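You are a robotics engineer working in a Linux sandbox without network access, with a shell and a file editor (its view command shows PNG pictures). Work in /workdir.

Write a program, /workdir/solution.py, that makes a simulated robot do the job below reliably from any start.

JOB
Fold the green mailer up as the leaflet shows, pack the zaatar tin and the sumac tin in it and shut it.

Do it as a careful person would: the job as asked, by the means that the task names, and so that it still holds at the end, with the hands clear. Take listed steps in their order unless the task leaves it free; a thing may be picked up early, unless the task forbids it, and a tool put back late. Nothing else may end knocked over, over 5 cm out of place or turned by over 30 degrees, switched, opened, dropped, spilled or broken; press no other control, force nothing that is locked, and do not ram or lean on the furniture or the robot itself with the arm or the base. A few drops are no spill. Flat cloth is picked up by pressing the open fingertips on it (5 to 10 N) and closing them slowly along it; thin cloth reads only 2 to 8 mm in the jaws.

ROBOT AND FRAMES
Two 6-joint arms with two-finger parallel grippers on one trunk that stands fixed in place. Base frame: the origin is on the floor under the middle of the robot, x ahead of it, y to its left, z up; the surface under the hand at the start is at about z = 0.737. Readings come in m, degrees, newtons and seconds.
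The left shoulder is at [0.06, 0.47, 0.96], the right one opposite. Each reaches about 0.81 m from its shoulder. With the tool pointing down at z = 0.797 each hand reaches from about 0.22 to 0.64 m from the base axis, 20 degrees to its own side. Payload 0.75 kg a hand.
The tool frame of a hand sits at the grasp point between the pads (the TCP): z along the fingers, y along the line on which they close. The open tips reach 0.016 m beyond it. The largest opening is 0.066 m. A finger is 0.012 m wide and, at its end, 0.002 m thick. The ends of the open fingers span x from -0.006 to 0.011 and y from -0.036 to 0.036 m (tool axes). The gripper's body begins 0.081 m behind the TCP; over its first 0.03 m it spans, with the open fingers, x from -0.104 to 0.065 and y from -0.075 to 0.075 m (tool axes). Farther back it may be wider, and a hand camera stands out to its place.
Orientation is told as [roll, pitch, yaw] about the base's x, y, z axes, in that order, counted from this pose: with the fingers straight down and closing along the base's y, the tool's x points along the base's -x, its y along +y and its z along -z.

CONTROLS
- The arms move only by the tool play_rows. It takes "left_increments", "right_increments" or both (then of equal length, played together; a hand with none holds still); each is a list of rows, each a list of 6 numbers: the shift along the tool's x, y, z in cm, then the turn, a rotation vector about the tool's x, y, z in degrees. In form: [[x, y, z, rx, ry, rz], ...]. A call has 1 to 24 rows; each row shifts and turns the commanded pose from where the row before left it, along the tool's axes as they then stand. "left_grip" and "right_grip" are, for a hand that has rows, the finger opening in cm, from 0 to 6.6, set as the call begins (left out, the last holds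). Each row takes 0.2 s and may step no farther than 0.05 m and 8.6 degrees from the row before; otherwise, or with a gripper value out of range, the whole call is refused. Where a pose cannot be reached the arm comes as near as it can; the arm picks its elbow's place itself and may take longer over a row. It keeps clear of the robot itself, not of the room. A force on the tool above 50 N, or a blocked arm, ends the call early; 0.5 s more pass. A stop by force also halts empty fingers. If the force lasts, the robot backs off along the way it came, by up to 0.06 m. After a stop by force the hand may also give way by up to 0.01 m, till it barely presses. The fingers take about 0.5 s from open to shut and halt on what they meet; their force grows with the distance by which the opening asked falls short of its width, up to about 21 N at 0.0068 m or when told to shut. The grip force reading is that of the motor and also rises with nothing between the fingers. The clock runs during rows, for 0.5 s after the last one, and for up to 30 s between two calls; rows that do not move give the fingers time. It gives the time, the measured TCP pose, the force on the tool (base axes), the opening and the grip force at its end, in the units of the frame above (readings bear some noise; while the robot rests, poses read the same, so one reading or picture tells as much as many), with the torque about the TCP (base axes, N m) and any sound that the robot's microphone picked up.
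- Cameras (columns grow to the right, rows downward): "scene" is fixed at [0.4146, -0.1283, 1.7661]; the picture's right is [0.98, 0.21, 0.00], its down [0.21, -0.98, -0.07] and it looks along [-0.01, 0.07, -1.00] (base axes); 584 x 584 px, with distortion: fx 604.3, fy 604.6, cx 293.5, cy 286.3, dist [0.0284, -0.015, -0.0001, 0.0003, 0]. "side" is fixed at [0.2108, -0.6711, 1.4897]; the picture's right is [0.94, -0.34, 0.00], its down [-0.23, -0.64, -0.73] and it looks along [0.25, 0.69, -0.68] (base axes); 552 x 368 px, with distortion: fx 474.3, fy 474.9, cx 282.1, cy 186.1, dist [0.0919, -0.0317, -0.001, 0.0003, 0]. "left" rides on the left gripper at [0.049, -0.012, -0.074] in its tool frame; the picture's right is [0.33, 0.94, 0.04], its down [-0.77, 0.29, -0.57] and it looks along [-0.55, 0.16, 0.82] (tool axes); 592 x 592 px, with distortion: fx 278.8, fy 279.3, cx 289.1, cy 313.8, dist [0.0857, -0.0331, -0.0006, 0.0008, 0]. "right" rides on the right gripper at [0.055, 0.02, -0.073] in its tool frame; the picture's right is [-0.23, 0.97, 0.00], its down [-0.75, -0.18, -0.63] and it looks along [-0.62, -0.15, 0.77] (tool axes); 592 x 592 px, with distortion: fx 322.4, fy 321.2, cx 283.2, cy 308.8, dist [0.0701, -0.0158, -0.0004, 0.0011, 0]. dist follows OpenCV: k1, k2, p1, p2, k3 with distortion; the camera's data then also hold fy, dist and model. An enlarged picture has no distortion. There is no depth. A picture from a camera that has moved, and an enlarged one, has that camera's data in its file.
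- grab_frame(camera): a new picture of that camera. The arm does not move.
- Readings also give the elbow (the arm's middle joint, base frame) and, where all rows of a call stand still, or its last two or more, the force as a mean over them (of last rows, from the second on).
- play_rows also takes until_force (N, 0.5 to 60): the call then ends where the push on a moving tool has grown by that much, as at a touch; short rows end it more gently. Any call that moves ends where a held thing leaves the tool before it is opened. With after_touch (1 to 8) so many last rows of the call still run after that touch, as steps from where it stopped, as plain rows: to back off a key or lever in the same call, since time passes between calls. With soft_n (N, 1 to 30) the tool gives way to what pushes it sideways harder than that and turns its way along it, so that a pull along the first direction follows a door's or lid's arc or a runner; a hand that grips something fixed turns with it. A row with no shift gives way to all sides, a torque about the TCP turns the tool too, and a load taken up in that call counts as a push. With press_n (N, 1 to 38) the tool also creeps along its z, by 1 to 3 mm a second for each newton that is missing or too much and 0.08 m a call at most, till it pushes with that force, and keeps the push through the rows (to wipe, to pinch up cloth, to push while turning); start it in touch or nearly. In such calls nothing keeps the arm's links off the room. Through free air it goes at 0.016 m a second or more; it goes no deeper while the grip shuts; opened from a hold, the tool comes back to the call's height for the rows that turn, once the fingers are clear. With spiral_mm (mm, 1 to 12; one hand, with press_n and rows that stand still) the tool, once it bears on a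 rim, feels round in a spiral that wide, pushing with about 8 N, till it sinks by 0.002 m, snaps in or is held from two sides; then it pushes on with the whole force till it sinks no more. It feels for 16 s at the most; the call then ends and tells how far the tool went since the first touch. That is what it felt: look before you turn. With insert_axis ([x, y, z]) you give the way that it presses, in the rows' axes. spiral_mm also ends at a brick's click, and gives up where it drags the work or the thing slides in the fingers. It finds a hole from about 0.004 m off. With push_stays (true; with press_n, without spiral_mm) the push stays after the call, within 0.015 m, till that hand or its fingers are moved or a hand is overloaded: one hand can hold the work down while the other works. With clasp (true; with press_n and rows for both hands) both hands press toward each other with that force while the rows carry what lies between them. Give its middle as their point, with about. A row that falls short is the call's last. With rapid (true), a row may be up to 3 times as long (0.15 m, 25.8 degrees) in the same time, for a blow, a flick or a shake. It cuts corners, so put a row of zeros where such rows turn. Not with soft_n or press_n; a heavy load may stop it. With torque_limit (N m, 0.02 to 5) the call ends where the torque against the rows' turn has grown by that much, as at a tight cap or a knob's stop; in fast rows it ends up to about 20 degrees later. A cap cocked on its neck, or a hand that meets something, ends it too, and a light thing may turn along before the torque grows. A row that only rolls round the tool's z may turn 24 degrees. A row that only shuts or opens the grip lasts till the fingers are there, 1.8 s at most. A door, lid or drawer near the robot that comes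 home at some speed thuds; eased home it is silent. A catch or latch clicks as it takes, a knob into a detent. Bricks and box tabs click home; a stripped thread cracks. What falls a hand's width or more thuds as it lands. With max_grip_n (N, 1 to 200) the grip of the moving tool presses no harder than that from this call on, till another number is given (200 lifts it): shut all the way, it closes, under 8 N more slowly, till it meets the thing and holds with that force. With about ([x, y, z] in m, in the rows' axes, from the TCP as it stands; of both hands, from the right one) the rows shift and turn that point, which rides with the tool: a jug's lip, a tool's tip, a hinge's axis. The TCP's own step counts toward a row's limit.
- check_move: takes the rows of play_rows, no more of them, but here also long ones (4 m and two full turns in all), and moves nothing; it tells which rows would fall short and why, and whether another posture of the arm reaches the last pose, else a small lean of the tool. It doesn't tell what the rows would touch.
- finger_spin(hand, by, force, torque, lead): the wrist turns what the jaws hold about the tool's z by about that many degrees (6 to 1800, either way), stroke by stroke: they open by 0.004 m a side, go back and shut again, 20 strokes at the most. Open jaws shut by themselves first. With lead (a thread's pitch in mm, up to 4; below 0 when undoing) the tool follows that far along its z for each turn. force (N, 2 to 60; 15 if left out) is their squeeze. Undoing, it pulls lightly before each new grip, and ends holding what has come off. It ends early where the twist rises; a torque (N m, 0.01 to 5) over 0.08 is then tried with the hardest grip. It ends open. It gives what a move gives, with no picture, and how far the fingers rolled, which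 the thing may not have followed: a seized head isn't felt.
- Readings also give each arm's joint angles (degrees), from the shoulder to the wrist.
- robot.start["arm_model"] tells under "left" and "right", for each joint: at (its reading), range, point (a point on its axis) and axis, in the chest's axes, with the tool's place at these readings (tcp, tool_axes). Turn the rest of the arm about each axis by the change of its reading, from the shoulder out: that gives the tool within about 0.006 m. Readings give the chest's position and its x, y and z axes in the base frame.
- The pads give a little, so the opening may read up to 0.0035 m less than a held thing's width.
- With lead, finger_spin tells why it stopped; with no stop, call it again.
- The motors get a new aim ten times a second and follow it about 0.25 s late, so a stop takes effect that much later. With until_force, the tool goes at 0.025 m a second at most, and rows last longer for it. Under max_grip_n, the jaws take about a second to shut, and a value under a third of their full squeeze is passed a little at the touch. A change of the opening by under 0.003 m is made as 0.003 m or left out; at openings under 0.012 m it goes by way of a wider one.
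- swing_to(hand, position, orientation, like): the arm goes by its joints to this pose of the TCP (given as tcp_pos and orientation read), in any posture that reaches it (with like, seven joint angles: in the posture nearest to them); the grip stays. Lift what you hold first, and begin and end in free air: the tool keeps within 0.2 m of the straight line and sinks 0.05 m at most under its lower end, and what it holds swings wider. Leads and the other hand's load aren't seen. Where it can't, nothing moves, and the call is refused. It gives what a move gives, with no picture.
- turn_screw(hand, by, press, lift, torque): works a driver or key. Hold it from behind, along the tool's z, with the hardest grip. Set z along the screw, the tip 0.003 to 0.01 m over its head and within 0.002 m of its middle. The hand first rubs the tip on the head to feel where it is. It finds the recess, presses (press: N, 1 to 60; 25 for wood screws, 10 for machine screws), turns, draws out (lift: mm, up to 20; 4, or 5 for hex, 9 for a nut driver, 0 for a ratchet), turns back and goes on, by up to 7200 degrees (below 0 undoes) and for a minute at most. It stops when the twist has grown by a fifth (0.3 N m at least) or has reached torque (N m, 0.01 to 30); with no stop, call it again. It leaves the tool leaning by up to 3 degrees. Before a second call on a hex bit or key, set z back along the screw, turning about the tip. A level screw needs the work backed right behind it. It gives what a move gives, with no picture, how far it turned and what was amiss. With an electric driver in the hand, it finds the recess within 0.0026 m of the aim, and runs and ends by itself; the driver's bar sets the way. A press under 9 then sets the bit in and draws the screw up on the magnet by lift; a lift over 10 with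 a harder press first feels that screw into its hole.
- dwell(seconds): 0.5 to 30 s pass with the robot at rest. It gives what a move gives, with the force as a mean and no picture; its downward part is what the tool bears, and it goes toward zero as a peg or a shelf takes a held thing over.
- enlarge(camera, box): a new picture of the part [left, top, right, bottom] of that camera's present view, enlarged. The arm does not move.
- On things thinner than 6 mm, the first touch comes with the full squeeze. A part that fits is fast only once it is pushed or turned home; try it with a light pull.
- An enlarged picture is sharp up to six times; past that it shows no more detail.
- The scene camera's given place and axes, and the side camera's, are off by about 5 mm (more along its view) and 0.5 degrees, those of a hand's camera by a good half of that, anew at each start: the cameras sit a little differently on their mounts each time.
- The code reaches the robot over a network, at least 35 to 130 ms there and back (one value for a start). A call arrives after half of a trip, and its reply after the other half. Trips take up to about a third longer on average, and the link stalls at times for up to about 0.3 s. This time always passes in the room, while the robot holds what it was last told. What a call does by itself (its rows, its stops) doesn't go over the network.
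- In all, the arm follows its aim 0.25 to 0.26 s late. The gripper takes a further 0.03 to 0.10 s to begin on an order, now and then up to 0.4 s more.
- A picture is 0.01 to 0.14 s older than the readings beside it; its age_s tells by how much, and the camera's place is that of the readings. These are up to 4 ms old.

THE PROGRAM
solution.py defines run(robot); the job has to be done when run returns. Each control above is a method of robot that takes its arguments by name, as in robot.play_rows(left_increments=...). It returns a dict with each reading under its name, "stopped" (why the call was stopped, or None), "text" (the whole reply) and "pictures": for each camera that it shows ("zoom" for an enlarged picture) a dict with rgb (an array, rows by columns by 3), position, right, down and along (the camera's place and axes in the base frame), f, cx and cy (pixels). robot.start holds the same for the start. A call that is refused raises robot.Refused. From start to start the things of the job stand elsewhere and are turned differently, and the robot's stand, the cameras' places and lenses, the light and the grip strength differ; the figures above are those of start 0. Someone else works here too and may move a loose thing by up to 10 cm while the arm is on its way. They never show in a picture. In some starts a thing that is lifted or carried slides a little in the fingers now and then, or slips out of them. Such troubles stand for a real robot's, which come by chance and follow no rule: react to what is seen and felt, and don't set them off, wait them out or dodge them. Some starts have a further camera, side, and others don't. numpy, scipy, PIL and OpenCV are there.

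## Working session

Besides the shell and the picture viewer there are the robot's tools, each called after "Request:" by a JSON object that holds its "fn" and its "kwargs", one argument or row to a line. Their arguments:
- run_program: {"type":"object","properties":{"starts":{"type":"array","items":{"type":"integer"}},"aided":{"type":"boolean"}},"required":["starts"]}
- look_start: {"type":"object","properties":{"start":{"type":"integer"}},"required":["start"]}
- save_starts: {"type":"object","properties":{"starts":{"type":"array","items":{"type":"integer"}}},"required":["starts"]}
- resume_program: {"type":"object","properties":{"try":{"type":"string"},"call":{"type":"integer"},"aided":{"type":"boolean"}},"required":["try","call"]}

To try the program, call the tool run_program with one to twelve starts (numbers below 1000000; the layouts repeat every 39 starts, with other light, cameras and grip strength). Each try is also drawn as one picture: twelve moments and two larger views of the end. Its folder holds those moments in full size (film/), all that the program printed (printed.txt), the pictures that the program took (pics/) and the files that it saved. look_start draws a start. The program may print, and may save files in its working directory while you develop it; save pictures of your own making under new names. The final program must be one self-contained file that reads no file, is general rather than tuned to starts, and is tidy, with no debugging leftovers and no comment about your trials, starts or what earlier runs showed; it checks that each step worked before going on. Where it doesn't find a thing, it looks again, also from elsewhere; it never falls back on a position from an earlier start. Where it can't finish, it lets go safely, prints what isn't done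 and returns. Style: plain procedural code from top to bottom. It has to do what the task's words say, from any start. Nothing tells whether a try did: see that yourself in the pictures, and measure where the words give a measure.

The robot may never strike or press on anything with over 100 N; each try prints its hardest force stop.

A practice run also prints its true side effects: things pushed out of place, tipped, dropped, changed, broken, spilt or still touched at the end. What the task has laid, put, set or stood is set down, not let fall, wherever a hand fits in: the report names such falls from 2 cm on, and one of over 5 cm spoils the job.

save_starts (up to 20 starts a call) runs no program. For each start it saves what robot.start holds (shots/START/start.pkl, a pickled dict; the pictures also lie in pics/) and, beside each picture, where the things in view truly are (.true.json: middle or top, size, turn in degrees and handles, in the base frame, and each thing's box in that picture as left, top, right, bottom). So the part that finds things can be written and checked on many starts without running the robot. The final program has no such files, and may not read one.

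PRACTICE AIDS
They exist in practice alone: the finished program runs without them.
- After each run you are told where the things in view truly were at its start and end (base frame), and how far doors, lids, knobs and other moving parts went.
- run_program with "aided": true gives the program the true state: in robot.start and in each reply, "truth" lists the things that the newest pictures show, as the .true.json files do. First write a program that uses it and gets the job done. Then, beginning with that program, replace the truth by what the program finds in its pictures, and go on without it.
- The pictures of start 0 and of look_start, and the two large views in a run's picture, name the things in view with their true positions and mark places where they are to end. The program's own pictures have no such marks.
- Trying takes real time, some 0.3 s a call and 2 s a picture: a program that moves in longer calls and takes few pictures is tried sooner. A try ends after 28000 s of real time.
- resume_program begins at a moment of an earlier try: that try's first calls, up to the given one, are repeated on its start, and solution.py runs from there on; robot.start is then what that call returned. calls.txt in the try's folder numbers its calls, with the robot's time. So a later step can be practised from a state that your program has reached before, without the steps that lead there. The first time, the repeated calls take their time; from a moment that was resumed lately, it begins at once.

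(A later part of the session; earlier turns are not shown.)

Request:
{"fn": "run_program", "kwargs": {
  "starts": [199,201,203,204,205,207,210,211,213,217,222,223]
}}

```text
start 199: the program ran to its end; ended at 1164 s after 1012 calls; force stops 0; side effects: none; picture: runs/110_start199/film.png
truly, at the start (base frame, m): green mailer middle [0.334, -0.16, 0.743], turned -107.0 degrees; zaatar tin middle [0.521, 0.081, 0.764], turned 152.0 degrees; green mailer inside top [0.338, -0.161, 0.745], turned -107.0 degrees; sumac tin middle [0.44, 0.149, 0.764], turned 162.0 degrees; green mailer left inner wall middle [0.386, 0.015, 0.743], turned to 0.0 degrees (shut 90.0, open 0.0); green mailer front wall middle [0.251, -0.135, 0.743], turned to -0.0 degrees (shut 90.0, open 0.0); green mailer left wall top middle [0.377, -0.014, 0.743], turned to 0.0 degrees (shut 90.0, open 0.0); narrow beech board middle [0.484, 0.114, 0.747], turned -103.0 degrees; green mailer right outer wall middle [0.299, -0.276, 0.743], turned to -0.0 degrees (shut 90.0, open 0.0); green mailer left front ear middle [0.285, -0.024, 0.743], turned to -0.0 degrees (shut 90.0, open 0.0); green mailer right front ear middle [0.219, -0.247, 0.743], turned to -0.0 degrees (shut 90.0, open 0.0); green mailer back wall middle [0.417, -0.185, 0.743], turned to -0.0 degrees (shut 90.0, open 0.0); green mailer left outer wall middle [0.368, -0.044, 0.743], turned to -0.0 degrees (shut 90.0, open 0.0); green mailer right wall top middle [0.29, -0.305, 0.743], turned to 0.0 degrees (shut 90.0, open 0.0); green mailer right back ear middle [0.382, -0.295, 0.743], turned to 0.0 degrees (shut 90.0, open 0.0); green mailer right inner wall middle [0.282, -0.334, 0.743], turned to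 0.0 degrees (shut 90.0, open 0.0)
truly, at the end (base frame, m): green mailer middle [0.367, -0.095, 0.743], turned -94.0 degrees; zaatar tin middle [0.373, -0.136, 0.758], turned 88.0 degrees; green mailer inside top [0.371, -0.095, 0.745], turned -94.0 degrees; sumac tin middle [0.374, -0.054, 0.758], turned 96.0 degrees; green mailer right wall top middle [0.361, -0.185, 0.798], turned to 92.2 degrees (shut 90.0, open 0.0); green mailer right outer wall middle [0.361, -0.188, 0.771], turned to 89.5 degrees (shut 90.0, open 0.0); green mailer right front ear middle [0.328, -0.183, 0.77], turned to 89.5 degrees (shut 90.0, open 0.0); green mailer right lid wing middle [0.361, -0.177, 0.776], turned to 88.8 degrees (shut 90.0, open 0.0); green mailer right inner wall middle [0.361, -0.181, 0.771], turned to 87.1 degrees (shut 90.0, open 0.0); green mailer right back ear middle [0.393, -0.187, 0.769], turned to 89.5 degrees (shut 90.0, open 0.0); green mailer lid middle [0.367, -0.095, 0.796], turned to 91.2 degrees (shut 90.0, open 0.0); green mailer front wall middle [0.307, -0.091, 0.771], turned to 89.3 degrees (shut 90.0, open 0.0); green mailer tuck flap middle [0.31, -0.091, 0.77], turned to 88.3 degrees (shut 90.0, open 0.0); green mailer back wall middle [0.425, -0.098, 0.771], turned to 91.1 degrees (shut 90.0, open 0.0); narrow beech board middle [0.479, 0.116, 0.747], turned -102.0 degrees; green mailer left wall top middle [0.372, -0.005, 0.798], turned to 89.5 degrees (shut 90.0, open 0.0)
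truly, parts that move: green mailer left inner wall turns from 90 (shut) to 0 (open) degrees: 0 at the start, 0 to 109.6 on the way, 89.8 at the end; green mailer front wall turns from 90 (shut) to 0 (open) degrees: -0 at the start, -0 to 90.6 on the way, 89.3 at the end; green mailer left wall top turns from 90 (shut) to 0 (open) degrees: 0 at the start, -0.4 to 90.5 on the way, 89.5 at the end; green mailer right outer wall turns from 90 (shut) to 0 (open) degrees: -0 at the start, -0 to 91.6 on the way, 89.5 at the end; green mailer left front ear turns from 90 (shut) to 0 (open) degrees: -0 at the start, -0 to 170 on the way, 89.5 at the end; green mailer right front ear turns from 90 (shut) to 0 (open) degrees: -0 at the start, -0 to 172 on the way, 89.5 at the end; green mailer back wall turns from 90 (shut) to 0 (open) degrees: -0 at the start, -0 to 92.3 on the way, 91.1 at the end; green mailer left outer wall turns from 90 (shut) to 0 (open) degrees: -0 at the start, -0.5 to 90.5 on the way, 89.5 at the end

start 201: the program ran to its end; ended at 1304 s after 1183 calls; force stops 0; side effects: none; picture: runs/110_start201/film.png
truly, at the start (base frame, m): green mailer middle [0.332, -0.193, 0.735], turned -76.0 degrees; zaatar tin middle [0.326, 0.139, 0.757], turned -99.0 degrees; green mailer inside top [0.336, -0.192, 0.737], turned -76.0 degrees; sumac tin middle [0.442, 0.179, 0.757], turned 4.0 degrees; green mailer right outer wall middle [0.362, -0.311, 0.735], turned to -0.0 degrees (shut 90.0, open 0.0); green mailer right back ear middle [0.443, -0.284, 0.735], turned to 0.0 degrees (shut 90.0, open 0.0); green mailer right wall top middle [0.369, -0.34, 0.735], turned to 0.0 degrees (shut 90.0, open 0.0); green mailer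 right inner wall middle [0.377, -0.37, 0.735], turned to 0.0 degrees (shut 90.0, open 0.0); green mailer back wall middle [0.416, -0.172, 0.735], turned to -0.0 degrees (shut 90.0, open 0.0); narrow beech board middle [0.381, 0.155, 0.739], turned -86.0 degrees; green mailer right front ear middle [0.278, -0.327, 0.735], turned to -0.0 degrees (shut 90.0, open 0.0); green mailer right lid wing middle [0.525, -0.249, 0.735], turned to 0.0 degrees (shut 90.0, open 0.0); green mailer left inner wall middle [0.286, -0.017, 0.735], turned to 0.0 degrees (shut 90.0, open 0.0); green mailer front wall middle [0.248, -0.215, 0.735], turned to 0.0 degrees (shut 90.0, open 0.0); green mailer lid middle [0.498, -0.151, 0.735], turned to -0.0 degrees (shut 90.0, open 0.0); green mailer left wall top middle [0.294, -0.046, 0.735], turned to 0.0 degrees (shut 90.0, open 0.0)
truly, at the end (base frame, m): green mailer middle [0.366, -0.051, 0.735], turned -93.0 degrees; zaatar tin middle [0.372, -0.087, 0.75], turned 170.0 degrees; green mailer inside top [0.37, -0.052, 0.737], turned -93.0 degrees; sumac tin middle [0.376, -0.015, 0.75], turned -87.0 degrees; green mailer right wall top middle [0.361, -0.142, 0.791], turned to 87.2 degrees (shut 90.0, open 0.0); green mailer right outer wall middle [0.361, -0.145, 0.763], turned to 89.5 degrees (shut 90.0, open 0.0); green mailer right front ear middle [0.328, -0.14, 0.762], turned to 89.5 degrees (shut 90.0, open 0.0); green mailer right inner wall middle [0.361, -0.138, 0.764], turned to 92.1 degrees (shut 90.0, open 0.0); green mailer right lid wing middle [0.361, -0.134, 0.768], turned to 88.8 degrees (shut 90.0, open 0.0); green mailer right back ear middle [0.393, -0.143, 0.761], turned to 89.5 degrees (shut 90.0, open 0.0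); narrow beech board middle [0.373, 0.152, 0.739], turned -96.0 degrees; green mailer lid middle [0.366, -0.051, 0.788], turned to 91.3 degrees (shut 90.0, open 0.0); green mailer left wall top middle [0.371, 0.039, 0.79], turned to 93.6 degrees (shut 90.0, open 0.0); green mailer front wall middle [0.307, -0.048, 0.763], turned to 89.3 degrees (shut 90.0, open 0.0); green mailer tuck flap middle [0.31, -0.048, 0.762], turned to 88.2 degrees (shut 90.0, open 0.0); green mailer back wall middle [0.424, -0.055, 0.763], turned to 91.0 degrees (shut 90.0, open 0.0)
truly, parts that move: green mailer right outer wall turns from 90 (shut) to 0 (open) degrees: -0 at the start, -0 to 94.1 on the way, 89.5 at the end; green mailer right back ear turns from 90 (shut) to 0 (open) degrees: 0 at the start, -1.3 to 166.8 on the way, 89.5 at the end; green mailer right wall top turns from 90 (shut) to 0 (open) degrees: 0 at the start, -0.1 to 90.3 on the way, 87.2 at the end; green mailer right inner wall turns from 90 (shut) to 0 (open) degrees: 0 at the start, 0 to 110.6 on the way, 92.1 at the end; green mailer back wall turns from 90 (shut) to 0 (open) degrees: -0 at the start, -0 to 92.3 on the way, 91 at the end; green mailer right front ear turns from 90 (shut) to 0 (open) degrees: -0 at the start, -0 to 172 on the way, 89.5 at the end; green mailer right lid wing turns from 90 (shut) to 0 (open) degrees: 0 at the start, -1 to 99 on the way, 88.8 at the end; green mailer left inner wall turns from 90 (shut) to 0 (open) degrees: 0 at the start, 0 to 109 on the way, 85.6 at the end

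start 203: the program ran to its end; ended at 1169 s after 1012 calls; force stops 0; side effects: none; picture: runs/110_start203/film.png
truly, at the start (base frame, m): green mailer middle [0.246, -0.161, 0.747], turned -105.0 degrees; zaatar tin middle [0.456, 0.115, 0.771], turned 176.0 degrees; green mailer inside top [0.25, -0.162, 0.749], turned -105.0 degrees; sumac tin middle [0.376, 0.161, 0.771], turned 93.0 degrees; green mailer back wall middle [0.33, -0.184, 0.747], turned to -0.0 degrees (shut 90.0, open 0.0); green mailer lid middle [0.411, -0.206, 0.747], turned to -0.0 degrees (shut 90.0, open 0.0); green mailer left inner wall middle [0.293, 0.014, 0.747], turned to 0.0 degrees (shut 90.0, open 0.0); green mailer left wall top middle [0.285, -0.015, 0.747], turned to 0.0 degrees (shut 90.0, open 0.0); green mailer right lid wing middle [0.386, -0.305, 0.747], turned to 0.0 degrees (shut 90.0, open 0.0); green mailer right back ear middle [0.298, -0.296, 0.747], turned to 0.0 degrees (shut 90.0, open 0.0); green mailer left outer wall middle [0.277, -0.045, 0.747], turned to -0.0 degrees (shut 90.0, open 0.0); green mailer left front ear middle [0.194, -0.027, 0.747], turned to -0.0 degrees (shut 90.0, open 0.0); green mailer tuck flap middle [0.49, -0.227, 0.747], turned to -0.0 degrees (shut 90.0, open 0.0); green mailer left lid wing middle [0.439, -0.108, 0.747], turned to 0.0 degrees (shut 90.0, open 0.0); green mailer left back ear middle [0.358, -0.072, 0.747], turned to 0.0 degrees (shut 90.0, open 0.0); narrow beech board middle [0.403, 0.137, 0.751], turned -122.0 degrees
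truly, at the end (base frame, m): green mailer middle [0.362, -0.1, 0.747], turned -92.0 degrees; zaatar tin middle [0.368, -0.141, 0.764], turned 154.0 degrees; green mailer inside top [0.366, -0.1, 0.749], turned -92.0 degrees; sumac tin middle [0.371, -0.062, 0.764], turned 29.0 degrees; green mailer right wall top middle [0.358, -0.19, 0.802], turned to 92.8 degrees (shut 90.0, open 0.0); green mailer right outer wall middle [0.358, -0.194, 0.775], turned to 89.5 degrees (shut 90.0, open 0.0); green mailer right lid wing middle [0.358, -0.182, 0.78], turned to 88.8 degrees (shut 90.0, open 0.0); green mailer right inner wall middle [0.359, -0.186, 0.775], turned to 86.4 degrees (shut 90.0, open 0.0); green mailer right back ear middle [0.391, -0.192, 0.773], turned to 89.5 degrees (shut 90.0, open 0.0); green mailer lid middle [0.362, -0.1, 0.8], turned to 91.0 degrees (shut 90.0, open 0.0); narrow beech board middle [0.397, 0.13, 0.751], turned -112.0 degrees; green mailer front wall middle [0.303, -0.098, 0.775], turned to 89.2 degrees (shut 90.0, open 0.0); green mailer tuck flap middle [0.306, -0.098, 0.774], turned to 88.6 degrees (shut 90.0, open 0.0); green mailer back wall middle [0.42, -0.103, 0.775], turned to 91.3 degrees (shut 90.0, open 0.0); wooden mill handle middle [0.627, 0.216, 0.791], turned -86.0 degrees; green mailer left wall top middle [0.366, -0.01, 0.803], turned to 89.9 degrees (shut 90.0, open 0.0)
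truly, parts that move: green mailer back wall turns from 90 (shut) to 0 (open) degrees: -0 at the start, -0 to 92.3 on the way, 91.3 at the end; green mailer lid turns from 90 (shut) to 0 (open) degrees: -0 at the start, -2.1 to 91 on the way, 91 at the end; green mailer left inner wall turns from 90 (shut) to 0 (open) degrees: 0 at the start, 0 to 110 on the way, 89.4 at the end; green mailer left wall top turns from 90 (shut) to 0 (open) degrees: 0 at the start, -0.3 to 91 on the way, 89.9 at the end; green mailer right lid wing turns from 90 (shut) to 0 (open) degrees: 0 at the start, -1.6 to 98.1 on the way, 88.8 at the end; green mailer right back ear turns from 90 (shut) to 0 (open) degrees: 0 at the start, -1.3 to 165 on the way, 89.5 at the end; green mailer left outer wall turns from 90 (shut) to 0 (open) degrees: -0 at the start, -0.8 to 90.5 on the way, 89.5 at the end; green mailer left front ear turns from 90 (shut) to 0 (open) degrees: -0 at the start, -0 to 164.7 on the way, 89.5 at the end

start 204: the program ran to its end; ended at 1219 s after 1021 calls; force stops 0; side effects: none; picture: runs/110_start204/film.png
truly, at the start (base frame, m): green mailer middle [0.274, -0.244, 0.733], turned -99.0 degrees; zaatar tin middle [0.331, 0.087, 0.755], turned 63.0 degrees; green mailer inside top [0.278, -0.245, 0.735], turned -99.0 degrees; sumac tin middle [0.432, 0.082, 0.755], turned -162.0 degrees; narrow beech board middle [0.376, 0.082, 0.737], turned -111.0 degrees; green mailer left inner wall middle [0.302, -0.064, 0.733], turned to 0.0 degrees (shut 90.0, open 0.0); green mailer right lid wing middle [0.43, -0.372, 0.733], turned to 0.0 degrees (shut 90.0, open 0.0); green mailer lid middle [0.444, -0.27, 0.733], turned to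 -0.0 degrees (shut 90.0, open 0.0); green mailer right back ear middle [0.341, -0.372, 0.733], turned to 0.0 degrees (shut 90.0, open 0.0); green mailer left wall top middle [0.298, -0.094, 0.733], turned to 0.0 degrees (shut 90.0, open 0.0); green mailer back wall middle [0.36, -0.257, 0.733], turned to -0.0 degrees (shut 90.0, open 0.0); green mailer tuck flap middle [0.524, -0.283, 0.733], turned to -0.0 degrees (shut 90.0, open 0.0); green mailer left outer wall middle [0.293, -0.125, 0.733], turned to -0.0 degrees (shut 90.0, open 0.0); mailer leaflet middle [0.656, -0.295, 0.864], turned -102.0 degrees; green mailer left back ear middle [0.376, -0.143, 0.733], turned to 0.0 degrees (shut 90.0, open 0.0); green mailer right outer wall middle [0.256, -0.364, 0.733], turned to -0.0 degrees (shut 90.0, open 0.0)
truly, at the end (base frame, m): green mailer middle [0.366, -0.149, 0.733], turned -93.0 degrees; zaatar tin middle [0.371, -0.186, 0.748], turned 2.0 degrees; green mailer inside top [0.37, -0.149, 0.735], turned -93.0 degrees; sumac tin middle [0.372, -0.111, 0.748], turned 134.0 degrees; green mailer right wall top middle [0.36, -0.239, 0.789], turned to 81.8 degrees (shut 90.0, open 0.0); green mailer right outer wall middle [0.36, -0.242, 0.761], turned to 89.5 degrees (shut 90.0, open 0.0); green mailer right lid wing middle [0.361, -0.231, 0.766], turned to 88.9 degrees (shut 90.0, open 0.0); green mailer right front ear middle [0.327, -0.237, 0.76], turned to 89.5 degrees (shut 90.0, open 0.0); green mailer right inner wall middle [0.361, -0.235, 0.762], turned to 97.4 degrees (shut 90.0, open 0.0); green mailer right back ear middle [0.393, -0.241, 0.759], turned to 89.5 degrees (shut 90.0, open 0.0); green mailer lid middle [0.366, -0.149, 0.786],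 turned to 91.1 degrees (shut 90.0, open 0.0); green mailer front wall middle [0.306, -0.146, 0.76], turned to 89.3 degrees (shut 90.0, open 0.0); green mailer tuck flap middle [0.309, -0.146, 0.76], turned to 88.4 degrees (shut 90.0, open 0.0); green mailer back wall middle [0.424, -0.153, 0.761], turned to 91.1 degrees (shut 90.0, open 0.0); mailer leaflet middle [0.657, -0.295, 0.864], turned -102.0 degrees; green mailer left wall top middle [0.371, -0.059, 0.789], turned to 83.0 degrees (shut 90.0, open 0.0)
truly, parts that move: green mailer left inner wall turns from 90 (shut) to 0 (open) degrees: 0 at the start, 0 to 110.1 on the way, 96.2 at the end; green mailer right lid wing turns from 90 (shut) to 0 (open) degrees: 0 at the start, -0.5 to 100 on the way, 88.9 at the end; green mailer lid turns from 90 (shut) to 0 (open) degrees: -0 at the start, -0.6 to 91.1 on the way, 91.1 at the end; green mailer right back ear turns from 90 (shut) to 0 (open) degrees: 0 at the start, -1.2 to 160.4 on the way, 89.5 at the end; green mailer left wall top turns from 90 (shut) to 0 (open) degrees: 0 at the start, -0.3 to 89.4 on the way, 83 at the end; green mailer back wall turns from 90 (shut) to 0 (open) degrees: -0 at the start, -0 to 92.3 on the way, 91.1 at the end; green mailer tuck flap turns from 90 (shut) to 0 (open) degrees: -0 at the start, -0.6 to 124.9 on the way, 88.4 at the end; green mailer left outer wall turns from 90 (shut) to 0 (open) degrees: -0 at the start, -1 to 90.5 on the way, 89.5 at the end

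start 205: the program ran to its end; ended at 1284 s after 1123 calls; force stops 0; side effects: none; picture: runs/110_start205/film.png
truly, at the start (base frame, m): green mailer middle [0.312, -0.228, 0.734], turned -87.0 degrees; zaatar tin middle [0.421, 0.119, 0.756], turned -76.0 degrees; green mailer inside top [0.316, -0.228, 0.735], turned -87.0 degrees; sumac tin middle [0.31, 0.145, 0.756], turned 32.0 degrees; green mailer right back ear middle [0.403, -0.34, 0.734], turned to 0.0 degrees (shut 90.0, open 0.0); green mailer right outer wall middle [0.318, -0.349, 0.734], turned to -0.0 degrees (shut 90.0, open 0.0); green mailer right wall top middle [0.32, -0.38, 0.734], turned to 0.0 degrees (shut 90.0, open 0.0); green mailer back wall middle [0.398, -0.224, 0.734], turned to -0.0 degrees (shut 90.0, open 0.0); green mailer right lid wing middle [0.49, -0.321, 0.734], turned to 0.0 degrees (shut 90.0, open 0.0); green mailer right inner wall middle [0.321, -0.41, 0.734], turned to 0.0 degrees (shut 90.0, open 0.0); green mailer lid middle [0.483, -0.219, 0.734], turned to -0.0 degrees (shut 90.0, open 0.0); green mailer right front ear middle [0.233, -0.349, 0.734], turned to -0.0 degrees (shut 90.0, open 0.0); green mailer front wall middle [0.226, -0.233, 0.734], turned to 0.0 degrees (shut 90.0, open 0.0); green mailer tuck flap middle [0.564, -0.215, 0.734], turned to -0.0 degrees (shut 90.0, open 0.0); green mailer left back ear middle [0.391, -0.108, 0.734], turned to 0.0 degrees (shut 90.0, open 0.0); green mailer left lid wing middle [0.479, -0.117, 0.734], turned to 0.0 degrees (shut 90.0, open 0.0)
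truly, at the end (base frame, m): green mailer middle [0.355, -0.109, 0.734], turned -93.0 degrees; zaatar tin middle [0.363, -0.154, 0.749], turned -147.0 degrees; green mailer inside top [0.359, -0.11, 0.735], turned -93.0 degrees; sumac tin middle [0.363, -0.067, 0.749], turned -38.0 degrees; green mailer right wall top middle [0.351, -0.2, 0.789], turned to 84.5 degrees (shut 90.0, open 0.0); green mailer right outer wall middle [0.351, -0.203, 0.762], turned to 89.5 degrees (shut 90.0, open 0.0); green mailer right lid wing middle [0.351, -0.192, 0.766], turned to 88.9 degrees (shut 90.0, open 0.0); green mailer right inner wall middle [0.351, -0.196, 0.763], turned to 94.7 degrees (shut 90.0, open 0.0); green mailer right front ear middle [0.317, -0.198, 0.76], turned to 89.5 degrees (shut 90.0, open 0.0); green mailer right back ear middle [0.383, -0.201, 0.76], turned to 89.5 degrees (shut 90.0, open 0.0); green mailer lid middle [0.356, -0.109, 0.787], turned to 91.3 degrees (shut 90.0, open 0.0); narrow beech board middle [0.363, 0.138, 0.737], turned -124.0 degrees; green mailer front wall middle [0.296, -0.106, 0.761], turned to 89.3 degrees (shut 90.0, open 0.0); green mailer tuck flap middle [0.299, -0.107, 0.76], turned to 88.2 degrees (shut 90.0, open 0.0); green mailer back wall middle [0.414, -0.112, 0.762], turned to 90.9 degrees (shut 90.0, open 0.0); green mailer left wall top middle [0.36, -0.019, 0.789], turned to 90.6 degrees (shut 90.0, open 0.0)
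truly, parts that move: green mailer right back ear turns from 90 (shut) to 0 (open) degrees: 0 at the start, -1.4 to 165.6 on the way, 89.5 at the end; green mailer right outer wall turns from 90 (shut) to 0 (open) degrees: -0 at the start, -0 to 90.5 on the way, 89.5 at the end; green mailer right wall top turns from 90 (shut) to 0 (open) degrees: 0 at the start, -0.1 to 91.7 on the way, 84.5 at the end; green mailer back wall turns from 90 (shut) to 0 (open) degrees: -0 at the start, -0 to 92.3 on the way, 90.9 at the end; green mailer right lid wing turns from 90 (shut) to 0 (open) degrees: 0 at the start, -0.3 to 99.9 on the way, 88.9 at the end; green mailer right inner wall turns from 90 (shut) to 0 (open) degrees: 0 at the start, 0 to 110.2 on the way, 94.7 at the end; green mailer lid turns from 90 (shut) to 0 (open) degrees: -0 at the start, -2.6 to 91.4 on the way, 91.3 at the end; green mailer right front ear turns from 90 (shut) to 0 (open) degrees: -0 at the start, -0 to 172 on the way, 89.5 at the end

start 207: the program ran to its end; ended at 1162 s after 1002 calls; force stops 0; side effects: none; picture: runs/110_start207/film.png
truly, at the start (base frame, m): green mailer middle [0.337, -0.21, 0.748], turned -100.0 degrees; zaatar tin middle [0.388, 0.109, 0.769], turned 123.0 degrees; green mailer inside top [0.341, -0.211, 0.749], turned -100.0 degrees; sumac tin middle [0.289, 0.133, 0.769], turned 161.0 degrees; narrow beech board middle [0.329, 0.125, 0.751], turned -93.0 degrees; green mailer right back ear middle [0.4, -0.34, 0.748], turned to 0.0 degrees (shut 90.0, open 0.0); green mailer right lid wing middle [0.489, -0.342, 0.748], turned to 0.0 degrees (shut 90.0, open 0.0); green mailer left inner wall middle [0.369, -0.031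, 0.748], turned to 0.0 degrees (shut 90.0, open 0.0); green mailer left wall top middle [0.364, -0.061, 0.748], turned to 0.0 degrees (shut 90.0, open 0.0); green mailer right outer wall middle [0.315, -0.329, 0.748], turned to -0.0 degrees (shut 90.0, open 0.0); green mailer right wall top middle [0.31, -0.36, 0.748], turned to 0.0 degrees (shut 90.0, open 0.0); green mailer right inner wall middle [0.304, -0.39, 0.748], turned to 0.0 degrees (shut 90.0, open 0.0); green mailer back wall middle [0.422, -0.226, 0.748], turned to -0.0 degrees (shut 90.0, open 0.0); green mailer lid middle [0.506, -0.241, 0.748], turned to -0.0 degrees (shut 90.0, open 0.0); green mailer left outer wall middle [0.359, -0.091, 0.748], turned to -0.0 degrees (shut 90.0, open 0.0); green mailer left front ear middle [0.274, -0.081, 0.748], turned to -0.0 degrees (shut 90.0, open 0.0)
truly, at the end (base frame, m): green mailer middle [0.369, -0.069, 0.748], turned -93.0 degrees; zaatar tin middle [0.373, -0.106, 0.762], turned 59.0 degrees; green mailer inside top [0.373, -0.069, 0.749], turned -93.0 degrees; sumac tin middle [0.376, -0.029, 0.762], turned 97.0 degrees; green mailer right wall top middle [0.364, -0.159, 0.803], turned to 84.2 degrees (shut 90.0, open 0.0); green mailer right outer wall middle [0.364, -0.162, 0.775], turned to 89.5 degrees (shut 90.0, open 0.0); green mailer right front ear middle [0.331, -0.157, 0.774], turned to 89.5 degrees (shut 90.0, open 0.0); green mailer right inner wall middle [0.364, -0.155, 0.776], turned to 95.0 degrees (shut 90.0, open 0.0); green mailer right lid wing middle [0.364, -0.151, 0.78], turned to 88.9 degrees (shut 90.0, open 0.0); green mailer right back ear middle [0.396, -0.16, 0.773], turned to 89.5 degrees (shut 90.0, open 0.0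); narrow beech board middle [0.322, 0.127, 0.751], turned -93.0 degrees; green mailer lid middle [0.369, -0.069, 0.8], turned to 91.1 degrees (shut 90.0, open 0.0); green mailer front wall middle [0.309, -0.065, 0.775], turned to 89.3 degrees (shut 90.0, open 0.0); green mailer tuck flap middle [0.312, -0.066, 0.774], turned to 88.4 degrees (shut 90.0, open 0.0); green mailer back wall middle [0.427, -0.072, 0.775], turned to 91.1 degrees (shut 90.0, open 0.0); green mailer left wall top middle [0.373, 0.021, 0.803], turned to 92.7 degrees (shut 90.0, open 0.0)
truly, parts that move: green mailer right back ear turns from 90 (shut) to 0 (open) degrees: 0 at the start, -1.3 to 167.4 on the way, 89.5 at the end; green mailer right lid wing turns from 90 (shut) to 0 (open) degrees: 0 at the start, -0.5 to 98.9 on the way, 88.9 at the end; green mailer left inner wall turns from 90 (shut) to 0 (open) degrees: 0 at the start, 0 to 109.1 on the way, 86.6 at the end; green mailer left wall top turns from 90 (shut) to 0 (open) degrees: 0 at the start, -0.4 to 94 on the way, 92.7 at the end; green mailer right outer wall turns from 90 (shut) to 0 (open) degrees: -0 at the start, -0 to 91.4 on the way, 89.5 at the end; green mailer right wall top turns from 90 (shut) to 0 (open) degrees: 0 at the start, -0.2 to 87.5 on the way, 84.2 at the end; green mailer right inner wall turns from 90 (shut) to 0 (open) degrees: 0 at the start, 0 to 110.8 on the way, 95 at the end; green mailer back wall turns from 90 (shut) to 0 (open) degrees: -0 at the start, -0 to 92.3 on the way, 91.1 at the end

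start 210: the program ran to its end; ended at 1228 s after 989 calls; force stops 0; side effects: none; picture: runs/110_start210/film.png
truly, at the start (base frame, m): green mailer middle [0.354, -0.096, 0.742], turned -86.0 degrees; zaatar tin middle [0.302, 0.198, 0.763], turned -126.0 degrees; green mailer inside top [0.358, -0.096, 0.744], turned -86.0 degrees; sumac tin middle [0.379, 0.204, 0.763], turned -86.0 degrees; narrow beech board middle [0.353, 0.195, 0.745], turned -70.0 degrees; green mailer front wall middle [0.268, -0.102, 0.742], turned to 0.0 degrees (shut 90.0, open 0.0); green mailer left inner wall middle [0.341, 0.085, 0.742], turned to 0.0 degrees (shut 90.0, open 0.0); green mailer right outer wall middle [0.362, -0.217, 0.742], turned to -0.0 degrees (shut 90.0, open 0.0); green mailer left wall top middle [0.343, 0.055, 0.742], turned to 0.0 degrees (shut 90.0, open 0.0); green mailer right front ear middle [0.277, -0.218, 0.742], turned to -0.0 degrees (shut 90.0, open 0.0); green mailer back wall middle [0.44, -0.09, 0.742], turned to -0.0 degrees (shut 90.0, open 0.0); green mailer right wall top middle [0.364, -0.248, 0.742], turned to 0.0 degrees (shut 90.0, open 0.0); green mailer left outer wall middle [0.345, 0.024, 0.742], turned to -0.0 degrees (shut 90.0, open 0.0); green mailer right back ear middle [0.447, -0.206, 0.742], turned to 0.0 degrees (shut 90.0, open 0.0); green mailer left front ear middle [0.261, 0.013, 0.742], turned to -0.0 degrees (shut 90.0, open 0.0); green mailer right inner wall middle [0.366, -0.278, 0.742], turned to 0.0 degrees (shut 90.0, open 0.0)
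truly, at the end (base frame, m): green mailer middle [0.373, -0.008, 0.742], turned -93.0 degrees; zaatar tin middle [0.379, -0.046, 0.757], turned -175.0 degrees; green mailer inside top [0.377, -0.008, 0.744], turned -93.0 degrees; sumac tin middle [0.381, 0.027, 0.757], turned -159.0 degrees; narrow beech board middle [0.357, 0.19, 0.745], turned -70.0 degrees; green mailer right wall top middle [0.368, -0.098, 0.797], turned to 90.7 degrees (shut 90.0, open 0.0); green mailer right outer wall middle [0.367, -0.101, 0.77], turned to 89.5 degrees (shut 90.0, open 0.0); green mailer left wall top middle [0.378, 0.082, 0.798], turned to 86.6 degrees (shut 90.0, open 0.0); green mailer right front ear middle [0.334, -0.096, 0.769], turned to 89.5 degrees (shut 90.0, open 0.0); green mailer right inner wall middle [0.368, -0.094, 0.77], turned to 88.5 degrees (shut 90.0, open 0.0); green mailer right lid wing middle [0.368, -0.09, 0.775], turned to 88.8 degrees (shut 90.0, open 0.0); green mailer right back ear middle [0.4, -0.1, 0.768], turned to 89.5 degrees (shut 90.0, open 0.0); green mailer left front ear middle [0.345, 0.084, 0.769], turned to 89.5 degrees (shut 90.0, open 0.0); green mailer left outer wall middle [0.379, 0.086, 0.77], turned to 89.5 degrees (shut 90.0, open 0.0); green mailer left inner wall middle [0.378, 0.079, 0.771], turned to 92.7 degrees (shut 90.0, open 0.0); green mailer left lid wing middle [0.378, 0.075, 0.775], turned to 88.8 degrees (shut 90.0, open 0.0)
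truly, parts that move: green mailer front wall turns from 90 (shut) to 0 (open) degrees: 0 at the start, 0 to 89.8 on the way, 89.3 at the end; green mailer left inner wall turns from 90 (shut) to 0 (open) degrees: 0 at the start, 0 to 109.1 on the way, 92.7 at the end; green mailer right outer wall turns from 90 (shut) to 0 (open) degrees: -0 at the start, -0 to 94.4 on the way, 89.5 at the end; green mailer left wall top turns from 90 (shut) to 0 (open) degrees: 0 at the start, -0.3 to 91.4 on the way, 86.6 at the end; green mailer right front ear turns from 90 (shut) to 0 (open) degrees: -0 at the start, -0 to 172 on the way, 89.5 at the end; green mailer back wall turns from 90 (shut) to 0 (open) degrees: -0 at the start, -0 to 92.3 on the way, 91.1 at the end; green mailer right wall top turns from 90 (shut) to 0 (open) degrees: 0 at the start, -0.1 to 92.2 on the way, 90.7 at the end; green mailer left outer wall turns from 90 (shut) to 0 (open) degrees: -0 at the start, -0.4 to 90.5 on the way, 89.5 at the end

start 211: the program ran to its end; ended at 1318 s after 1170 calls; force stops 0; side effects: none; picture: runs/110_start211/film.png
truly, at the start (base frame, m): green mailer middle [0.308, -0.166, 0.75], turned -82.0 degrees; zaatar tin middle [0.387, 0.2, 0.772], turned -101.0 degrees; green mailer inside top [0.312, -0.166, 0.751], turned -82.0 degrees; sumac tin middle [0.305, 0.242, 0.772], turned -67.0 degrees; narrow beech board middle [0.356, 0.206, 0.753], turned 60.0 degrees; green mailer left inner wall middle [0.283, 0.014, 0.75], turned to 0.0 degrees (shut 90.0, open 0.0); green mailer left wall top middle [0.287, -0.016, 0.75], turned to 0.0 degrees (shut 90.0, open 0.0); green mailer back wall middle [0.394, -0.154, 0.75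], turned to -0.0 degrees (shut 90.0, open 0.0); green mailer right back ear middle [0.409, -0.269, 0.75], turned to 0.0 degrees (shut 90.0, open 0.0); green mailer left back ear middle [0.376, -0.039, 0.75], turned to 0.0 degrees (shut 90.0, open 0.0); green mailer right outer wall middle [0.325, -0.286, 0.75], turned to -0.0 degrees (shut 90.0, open 0.0); green mailer left outer wall middle [0.291, -0.046, 0.75], turned to -0.0 degrees (shut 90.0, open 0.0); green mailer right wall top middle [0.33, -0.316, 0.75], turned to 0.0 degrees (shut 90.0, open 0.0); green mailer lid middle [0.478, -0.142, 0.75], turned to -0.0 degrees (shut 90.0, open 0.0); green mailer front wall middle [0.223, -0.178, 0.75], turned to 0.0 degrees (shut 90.0, open 0.0); green mailer right lid wing middle [0.494, -0.243, 0.75], turned to 0.0 degrees (shut 90.0, open 0.0)
truly, at the end (base frame, m): green mailer middle [0.367, -0.033, 0.75], turned -93.0 degrees; zaatar tin middle [0.374, -0.073, 0.765], turned -176.0 degrees; green mailer inside top [0.371, -0.034, 0.751], turned -93.0 degrees; sumac tin middle [0.374, 0.001, 0.765], turned -137.0 degrees; narrow beech board middle [0.351, 0.222, 0.753], turned 53.0 degrees; green mailer right wall top middle [0.362, -0.124, 0.805], turned to 93.2 degrees (shut 90.0, open 0.0); green mailer right outer wall middle [0.362, -0.127, 0.778], turned to 89.5 degrees (shut 90.0, open 0.0); green mailer right front ear middle [0.329, -0.122, 0.777], turned to 89.5 degrees (shut 90.0, open 0.0); green mailer right inner wall middle [0.362, -0.12, 0.778], turned to 86.1 degrees (shut 90.0, open 0.0); green mailer right lid wing middle [0.362, -0.116, 0.783], turned to 88.8 degrees (shut 90.0, open 0.0); green mailer right back ear middle [0.394,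 -0.125, 0.776], turned to 89.5 degrees (shut 90.0, open 0.0); green mailer left wall top middle [0.371, 0.057, 0.805], turned to 90.1 degrees (shut 90.0, open 0.0); green mailer left outer wall middle [0.371, 0.06, 0.778], turned to 89.5 degrees (shut 90.0, open 0.0); green mailer left front ear middle [0.338, 0.058, 0.777], turned to 89.5 degrees (shut 90.0, open 0.0); green mailer left inner wall middle [0.371, 0.053, 0.778], turned to 89.2 degrees (shut 90.0, open 0.0); green mailer left lid wing middle [0.37, 0.049, 0.783], turned to 88.8 degrees (shut 90.0, open 0.0)
truly, parts that move: green mailer left inner wall turns from 90 (shut) to 0 (open) degrees: 0 at the start, 0 to 110.1 on the way, 89.2 at the end; green mailer left wall top turns from 90 (shut) to 0 (open) degrees: 0 at the start, -0.3 to 91.9 on the way, 90.1 at the end; green mailer back wall turns from 90 (shut) to 0 (open) degrees: -0 at the start, -0 to 92.3 on the way, 91.3 at the end; green mailer right back ear turns from 90 (shut) to 0 (open) degrees: 0 at the start, -1.1 to 167.1 on the way, 89.5 at the end; green mailer left back ear turns from 90 (shut) to 0 (open) degrees: 0 at the start, -1 to 164.5 on the way, 89.5 at the end; green mailer right outer wall turns from 90 (shut) to 0 (open) degrees: -0 at the start, -0 to 91.5 on the way, 89.5 at the end; green mailer left outer wall turns from 90 (shut) to 0 (open) degrees: -0 at the start, -0.3 to 90.5 on the way, 89.5 at the end; green mailer right wall top turns from 90 (shut) to 0 (open) degrees: 0 at the start, -0.1 to 94.5 on the way, 93.2 at the end

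start 213: the program ran to its end; ended at 1213 s after 1014 calls; force stops 0; side effects: none; picture: runs/110_start213/film.png
truly, at the start (base frame, m): green mailer middle [0.299, -0.174, 0.743], turned -73.0 degrees; zaatar tin middle [0.313, 0.095, 0.765], turned -93.0 degrees; green mailer inside top [0.303, -0.172, 0.745], turned -73.0 degrees; sumac tin middle [0.377, 0.143, 0.765], turned -155.0 degrees; green mailer right back ear middle [0.414, -0.26, 0.743], turned to 0.0 degrees (shut 90.0, open 0.0); narrow beech board middle [0.35, 0.128, 0.747], turned -73.0 degrees; green mailer right lid wing middle [0.494, -0.221, 0.743], turned to 0.0 degrees (shut 90.0, open 0.0); green mailer right outer wall middle [0.334, -0.289, 0.743], turned to -0.0 degrees (shut 90.0, open 0.0); green mailer right wall top middle [0.343, -0.319, 0.743], turned to 0.0 degrees (shut 90.0, open 0.0); green mailer right inner wall middle [0.352, -0.348, 0.743], turned to 0.0 degrees (shut 90.0, open 0.0); green mailer back wall middle [0.382, -0.148, 0.743], turned to -0.0 degrees (shut 90.0, open 0.0); green mailer left back ear middle [0.347, -0.038, 0.743], turned to 0.0 degrees (shut 90.0, open 0.0); green mailer left inner wall middle [0.246, 0.001, 0.743], turned to 0.0 degrees (shut 90.0, open 0.0); green mailer lid middle [0.463, -0.124, 0.743], turned to -0.0 degrees (shut 90.0, open 0.0); green mailer left wall top middle [0.255, -0.028, 0.743], turned to 0.0 degrees (shut 90.0, open 0.0); green mailer left lid wing middle [0.435, -0.026, 0.743], turned to 0.0 degrees (shut 90.0, open 0.0)
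truly, at the end (base frame, m): green mailer middle [0.367, -0.094, 0.743], turned -94.0 degrees; zaatar tin middle [0.371, -0.132, 0.758], turned -155.0 degrees; green mailer inside top [0.371, -0.094, 0.745], turned -94.0 degrees; sumac tin middle [0.376, -0.058, 0.758], turned 142.0 degrees; green mailer right wall top middle [0.36, -0.184, 0.799], turned to 87.4 degrees (shut 90.0, open 0.0); green mailer right outer wall middle [0.36, -0.187, 0.771], turned to 89.5 degrees (shut 90.0, open 0.0); green mailer right front ear middle [0.327, -0.181, 0.77], turned to 89.5 degrees (shut 90.0, open 0.0); green mailer right lid wing middle [0.36, -0.176, 0.776], turned to 88.8 degrees (shut 90.0, open 0.0); green mailer right inner wall middle [0.36, -0.18, 0.772], turned to 91.8 degrees (shut 90.0, open 0.0); green mailer right back ear middle [0.392, -0.186, 0.769], turned to 89.5 degrees (shut 90.0, open 0.0); green mailer lid middle [0.367, -0.094, 0.796], turned to 91.0 degrees (shut 90.0, open 0.0); narrow beech board middle [0.35, 0.129, 0.747], turned -74.0 degrees; green mailer front wall middle [0.308, -0.089, 0.771], turned to 89.2 degrees (shut 90.0, open 0.0); green mailer tuck flap middle [0.311, -0.089, 0.77], turned to 88.5 degrees (shut 90.0, open 0.0); green mailer back wall middle [0.425, -0.098, 0.771], turned to 91.3 degrees (shut 90.0, open 0.0); green mailer left wall top middle [0.374, -0.004, 0.799], turned to 87.4 degrees (shut 90.0, open 0.0)
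truly, parts that move: green mailer right back ear turns from 90 (shut) to 0 (open) degrees: 0 at the start, -1.3 to 167.4 on the way, 89.5 at the end; green mailer right lid wing turns from 90 (shut) to 0 (open) degrees: 0 at the start, -0.2 to 99.1 on the way, 88.8 at the end; green mailer right outer wall turns from 90 (shut) to 0 (open) degrees: -0 at the start, -0 to 92 on the way, 89.5 at the end; green mailer right wall top turns from 90 (shut) to 0 (open) degrees: 0 at the start, -0.1 to 91 on the way, 87.4 at the end; green mailer right inner wall turns from 90 (shut) to 0 (open) degrees: 0 at the start, 0 to 110 on the way, 91.8 at the end; green mailer back wall turns from 90 (shut) to 0 (open) degrees: -0 at the start, -0 to 92.3 on the way, 91.3 at the end; green mailer left back ear turns from 90 (shut) to 0 (open) degrees: 0 at the start, -1.4 to 164.4 on the way, 89.5 at the end; green mailer left inner wall turns from 90 (shut) to 0 (open) degrees: 0 at the start, 0 to 109.3 on the way, 91.8 at the end

start 217: the program ran to its end; ended at 1254 s after 1051 calls; force stops 0; side effects: none; picture: runs/110_start217/film.png
truly, at the start (base frame, m): green mailer middle [0.337, -0.294, 0.742], turned -96.0 degrees; zaatar tin middle [0.349, -0.023, 0.765], turned 43.0 degrees; green mailer inside top [0.341, -0.294, 0.744], turned -96.0 degrees; sumac tin middle [0.458, -0.005, 0.765], turned -46.0 degrees; narrow beech board middle [0.416, 0.008, 0.746], turned -79.0 degrees; green mailer left inner wall middle [0.354, -0.112, 0.742], turned to 0.0 degrees (shut 90.0, open 0.0); green mailer left wall top middle [0.351, -0.143, 0.742], turned to 0.0 degrees (shut 90.0, open 0.0); green mailer left front ear middle [0.263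, -0.17, 0.742], turned to -0.0 degrees (shut 90.0, open 0.0); green mailer left outer wall middle [0.348, -0.173, 0.742], turned to -0.0 degrees (shut 90.0, open 0.0); green mailer right outer wall middle [0.325, -0.414, 0.742], turned to -0.0 degrees (shut 90.0, open 0.0); green mailer right front ear middle [0.241, -0.401, 0.742], turned to -0.0 degrees (shut 90.0, open 0.0); green mailer front wall middle [0.251, -0.285, 0.742], turned to 0.0 degrees (shut 90.0, open 0.0); green mailer right wall top middle [0.322, -0.445, 0.742], turned to 0.0 degrees (shut 90.0, open 0.0); green mailer left back ear middle [0.433, -0.187, 0.742], turned to 0.0 degrees (shut 90.0, open 0.0); green mailer right back ear middle [0.41, -0.417, 0.742], turned to 0.0 degrees (shut 90.0, open 0.0); green mailer back wall middle [0.423, -0.302, 0.742], turned to -0.0 degrees (shut 90.0, open 0.0)
truly, at the end (base frame, m): green mailer middle [0.363, -0.199, 0.742], turned -92.0 degrees; zaatar tin middle [0.371, -0.242, 0.758], turned -17.0 degrees; green mailer inside top [0.367, -0.2, 0.744], turned -92.0 degrees; sumac tin middle [0.371, -0.161, 0.758], turned -108.0 degrees; green mailer right wall top middle [0.36, -0.29, 0.797], turned to 89.4 degrees (shut 90.0, open 0.0); green mailer right outer wall middle [0.359, -0.293, 0.77], turned to 89.5 degrees (shut 90.0, open 0.0); green mailer right lid wing middle [0.36, -0.282, 0.775], turned to 88.8 degrees (shut 90.0, open 0.0); green mailer right front ear middle [0.326, -0.288, 0.769], turned to 89.5 degrees (shut 90.0, open 0.0); green mailer right inner wall middle [0.36, -0.286, 0.77], turned to 89.8 degrees (shut 90.0, open 0.0); green mailer right back ear middle [0.392, -0.291, 0.768], turned to 89.5 degrees (shut 90.0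, open 0.0); green mailer lid middle [0.364, -0.199, 0.795], turned to 90.9 degrees (shut 90.0, open 0.0); green mailer front wall middle [0.304, -0.197, 0.77], turned to 89.2 degrees (shut 90.0, open 0.0); green mailer tuck flap middle [0.307, -0.197, 0.769], turned to 88.6 degrees (shut 90.0, open 0.0); green mailer back wall middle [0.422, -0.202, 0.77], turned to 91.3 degrees (shut 90.0, open 0.0); green mailer left wall top middle [0.367, -0.109, 0.797], turned to 90.8 degrees (shut 90.0, open 0.0); green mailer left lid wing middle [0.366, -0.117, 0.775], turned to 88.8 degrees (shut 90.0, open 0.0)
truly, parts that move: green mailer left inner wall turns from 90 (shut) to 0 (open) degrees: 0 at the start, 0 to 110.4 on the way, 88.5 at the end; green mailer left wall top turns from 90 (shut) to 0 (open) degrees: 0 at the start, -0.3 to 94.4 on the way, 90.8 at the end; green mailer left front ear turns from 90 (shut) to 0 (open) degrees: -0 at the start, -0 to 172 on the way, 89.5 at the end; green mailer left outer wall turns from 90 (shut) to 0 (open) degrees: -0 at the start, -0.3 to 90.5 on the way, 89.5 at the end; green mailer right outer wall turns from 90 (shut) to 0 (open) degrees: -0 at the start, -0 to 91.5 on the way, 89.5 at the end; green mailer right front ear turns from 90 (shut) to 0 (open) degrees: -0 at the start, -0 to 172 on the way, 89.5 at the end; green mailer front wall turns from 90 (shut) to 0 (open) degrees: 0 at the start, 0 to 90.3 on the way, 89.2 at the end; green mailer right wall top turns from 90 (shut) to 0 (open) degrees: 0 at the start, -0.1 to 98.8 on the way, 89.4 at the end

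start 222: the program ran to its end; ended at 1208 s after 1030 calls; force stops 0; side effects: none; picture: runs/110_start222/film.png
truly, at the start (base frame, m): green mailer middle [0.327, -0.068, 0.741], turned -85.0 degrees; zaatar tin middle [0.282, 0.284, 0.764], turned -113.0 degrees; green mailer inside top [0.331, -0.067, 0.742], turned -85.0 degrees; sumac tin middle [0.355, 0.295, 0.764], turned 153.0 degrees; narrow beech board middle [0.328, 0.286, 0.744], turned 80.0 degrees; green mailer left inner wall middle [0.312, 0.114, 0.741], turned to 0.0 degrees (shut 90.0, open 0.0); green mailer left wall top middle [0.315, 0.084, 0.741], turned to 0.0 degrees (shut 90.0, open 0.0); green mailer front wall middle [0.241, -0.075, 0.741], turned to 0.0 degrees (shut 90.0, open 0.0); green mailer left back ear middle [0.403, 0.055, 0.741], turned to 0.0 degrees (shut 90.0, open 0.0); green mailer left outer wall middle [0.317, 0.053, 0.741], turned to -0.0 degrees (shut 90.0, open 0.0); green mailer left front ear middle [0.233, 0.041, 0.741], turned to -0.0 degrees (shut 90.0, open 0.0); green mailer back wall middle [0.414, -0.061, 0.741], turned to -0.0 degrees (shut 90.0, open 0.0); green mailer left lid wing middle [0.491, 0.048, 0.741], turned to 0.0 degrees (shut 90.0, open 0.0); green mailer right front ear middle [0.252, -0.19, 0.741], turned to -0.0 degrees (shut 90.0, open 0.0); green mailer right outer wall middle [0.337, -0.188, 0.741], turned to -0.0 degrees (shut 90.0, open 0.0); green mailer right wall top middle [0.34, -0.219, 0.741], turned to 0.0 degrees (shut 90.0, open 0.0)
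truly, at the end (base frame, m): green mailer middle [0.374, 0.001, 0.741], turned -91.0 degrees; zaatar tin middle [0.381, -0.041, 0.757], turned 66.0 degrees; green mailer inside top [0.378, 0.001, 0.742], turned -91.0 degrees; sumac tin middle [0.38, 0.035, 0.757], turned 91.0 degrees; narrow beech board middle [0.328, 0.286, 0.744], turned 80.0 degrees; spray bottle middle [0.59, 0.49, 0.874], turned -136.0 degrees; green mailer right wall top middle [0.371, -0.089, 0.796], turned to 90.7 degrees (shut 90.0, open 0.0); green mailer left wall top middle [0.376, 0.091, 0.796], turned to 91.2 degrees (shut 90.0, open 0.0); green mailer right outer wall middle [0.371, -0.092, 0.768], turned to 89.5 degrees (shut 90.0, open 0.0); green mailer right front ear middle [0.338, -0.088, 0.767], turned to 89.5 degrees (shut 90.0, open 0.0); green mailer left front ear middle [0.343, 0.092, 0.767], turned to 89.5 degrees (shut 90.0, open 0.0); green mailer left outer wall middle [0.376, 0.095, 0.768], turned to 89.5 degrees (shut 90.0, open 0.0); green mailer right inner wall middle [0.371, -0.085, 0.769], turned to 88.5 degrees (shut 90.0, open 0.0); green mailer right lid wing middle [0.371, -0.081, 0.773], turned to 88.8 degrees (shut 90.0, open 0.0); green mailer right back ear middle [0.404, -0.09, 0.766], turned to 89.5 degrees (shut 90.0, open 0.0); green mailer left inner wall middle [0.376, 0.088, 0.769], turned to 88.1 degrees (shut 90.0, open 0.0)
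truly, parts that move: green mailer left inner wall turns from 90 (shut) to 0 (open) degrees: 0 at the start, 0 to 110.1 on the way, 88.1 at the end; green mailer left wall top turns from 90 (shut) to 0 (open) degrees: 0 at the start, -0.3 to 92.9 on the way, 91.2 at the end; green mailer front wall turns from 90 (shut) to 0 (open) degrees: 0 at the start, 0 to 91.3 on the way, 89.3 at the end; green mailer left back ear turns from 90 (shut) to 0 (open) degrees: 0 at the start, -1.4 to 167.8 on the way, 89.5 at the end; green mailer left outer wall turns from 90 (shut) to 0 (open) degrees: -0 at the start, -0.4 to 90.5 on the way, 89.5 at the end; green mailer left front ear turns from 90 (shut) to 0 (open) degrees: -0 at the start, -0 to 172 on the way, 89.5 at the end; green mailer back wall turns from 90 (shut) to 0 (open) degrees: -0 at the start, -0 to 92.3 on the way, 91 at the end; green mailer left lid wing turns from 90 (shut) to 0 (open) degrees: 0 at the start, -0.4 to 102.4 on the way, 88.8 at the end
Beginning the step anew: the tabs did not catch.

start 223: the program ran to its end; ended at 1280 s after 1033 calls; force stops 0; side effects: none; picture: runs/110_start223/film.png
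truly, at the start (base frame, m): green mailer middle [0.297, -0.265, 0.74], turned -78.0 degrees; zaatar tin middle [0.413, -0.004, 0.763], turned 159.0 degrees; green mailer inside top [0.301, -0.264, 0.741], turned -78.0 degrees; sumac tin middle [0.344, -0.005, 0.763], turned 97.0 degrees; narrow beech board middle [0.387, 0.0, 0.743], turned -97.0 degrees; green mailer right inner wall middle [0.335, -0.443, 0.74], turned to 0.0 degrees (shut 90.0, open 0.0); green mailer right back ear middle [0.404, -0.361, 0.74], turned to 0.0 degrees (shut 90.0, open 0.0); green mailer right wall top middle [0.328, -0.413, 0.74], turned to 0.0 degrees (shut 90.0, open 0.0); green mailer left inner wall middle [0.259, -0.087, 0.74], turned to 0.0 degrees (shut 90.0, open 0.0); green mailer right outer wall middle [0.322, -0.383, 0.74], turned to -0.0 degrees (shut 90.0, open 0.0); green mailer left wall top middle [0.266, -0.116, 0.74], turned to 0.0 degrees (shut 90.0, open 0.0); green mailer right lid wing middle [0.487, -0.329, 0.74], turned to 0.0 degrees (shut 90.0, open 0.0); green mailer left back ear middle [0.357, -0.134, 0.74], turned to 0.0 degrees (shut 90.0, open 0.0); green mailer left outer wall middle [0.272, -0.146, 0.74], turned to -0.0 degrees (shut 90.0, open 0.0); green mailer right front ear middle [0.238, -0.396, 0.74], turned to -0.0 degrees (shut 90.0, open 0.0); green mailer back wall middle [0.382, -0.247, 0.74], turned to -0.0 degrees (shut 90.0, open 0.0)
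truly, at the end (base frame, m): green mailer middle [0.365, -0.208, 0.74], turned -94.0 degrees; zaatar tin middle [0.372, -0.244, 0.756], turned 130.0 degrees; green mailer inside top [0.369, -0.209, 0.741], turned -94.0 degrees; sumac tin middle [0.373, -0.155, 0.756], turned 32.0 degrees; green mailer right wall top middle [0.359, -0.298, 0.795], turned to 85.2 degrees (shut 90.0, open 0.0); green mailer right lid wing middle [0.359, -0.291, 0.773], turned to 88.8 degrees (shut 90.0, open 0.0); green mailer right outer wall middle [0.359, -0.302, 0.768], turned to 89.5 degrees (shut 90.0, open 0.0); green mailer right front ear middle [0.326, -0.296, 0.766], turned to 89.5 degrees (shut 90.0, open 0.0); green mailer right inner wall middle [0.359, -0.295, 0.768], turned to 94.1 degrees (shut 90.0, open 0.0); green mailer right back ear middle [0.391, -0.3, 0.766], turned to 89.5 degrees (shut 90.0, open 0.0); green mailer lid middle [0.365, -0.208, 0.793], turned to 91.0 degrees (shut 90.0, open 0.0); green mailer front wall middle [0.306, -0.205, 0.767], turned to 89.3 degrees (shut 90.0, open 0.0); green mailer tuck flap middle [0.309, -0.205, 0.766], turned to 88.5 degrees (shut 90.0, open 0.0); green mailer back wall middle [0.423, -0.212, 0.768], turned to 91.2 degrees (shut 90.0, open 0.0); green mailer left wall top middle [0.371, -0.118, 0.795], turned to 91.6 degrees (shut 90.0, open 0.0); green mailer left lid wing middle [0.37, -0.126, 0.773], turned to 88.8 degrees (shut 90.0, open 0.0)
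truly, parts that move: green mailer right inner wall turns from 90 (shut) to 0 (open) degrees: 0 at the start, 0 to 110.9 on the way, 94.1 at the end; green mailer right back ear turns from 90 (shut) to 0 (open) degrees: 0 at the start, -1.3 to 164.3 on the way, 89.5 at the end; green mailer right wall top turns from 90 (shut) to 0 (open) degrees: 0 at the start, -0.2 to 91.4 on the way, 85.2 at the end; green mailer left inner wall turns from 90 (shut) to 0 (open) degrees: 0 at the start, 0 to 109.8 on the way, 87.7 at the end; green mailer right outer wall turns from 90 (shut) to 0 (open) degrees: -0 at the start, -0 to 91.6 on the way, 89.5 at the end; green mailer left wall top turns from 90 (shut) to 0 (open) degrees: 0 at the start, -0.3 to 93.1 on the way, 91.6 at the end; green mailer right lid wing turns from 90 (shut) to 0 (open) degrees: 0 at the start, -0.7 to 99.2 on the way, 88.8 at the end; green mailer left back ear turns from 90 (shut) to 0 (open) degrees: 0 at the start, -1.4 to 167.7 on the way, 89.5 at the end
Beginning the step anew: stopped in row 12 (left hand): the arm was blocked (hand on something outside); the commanded pose is now the measured one.
```

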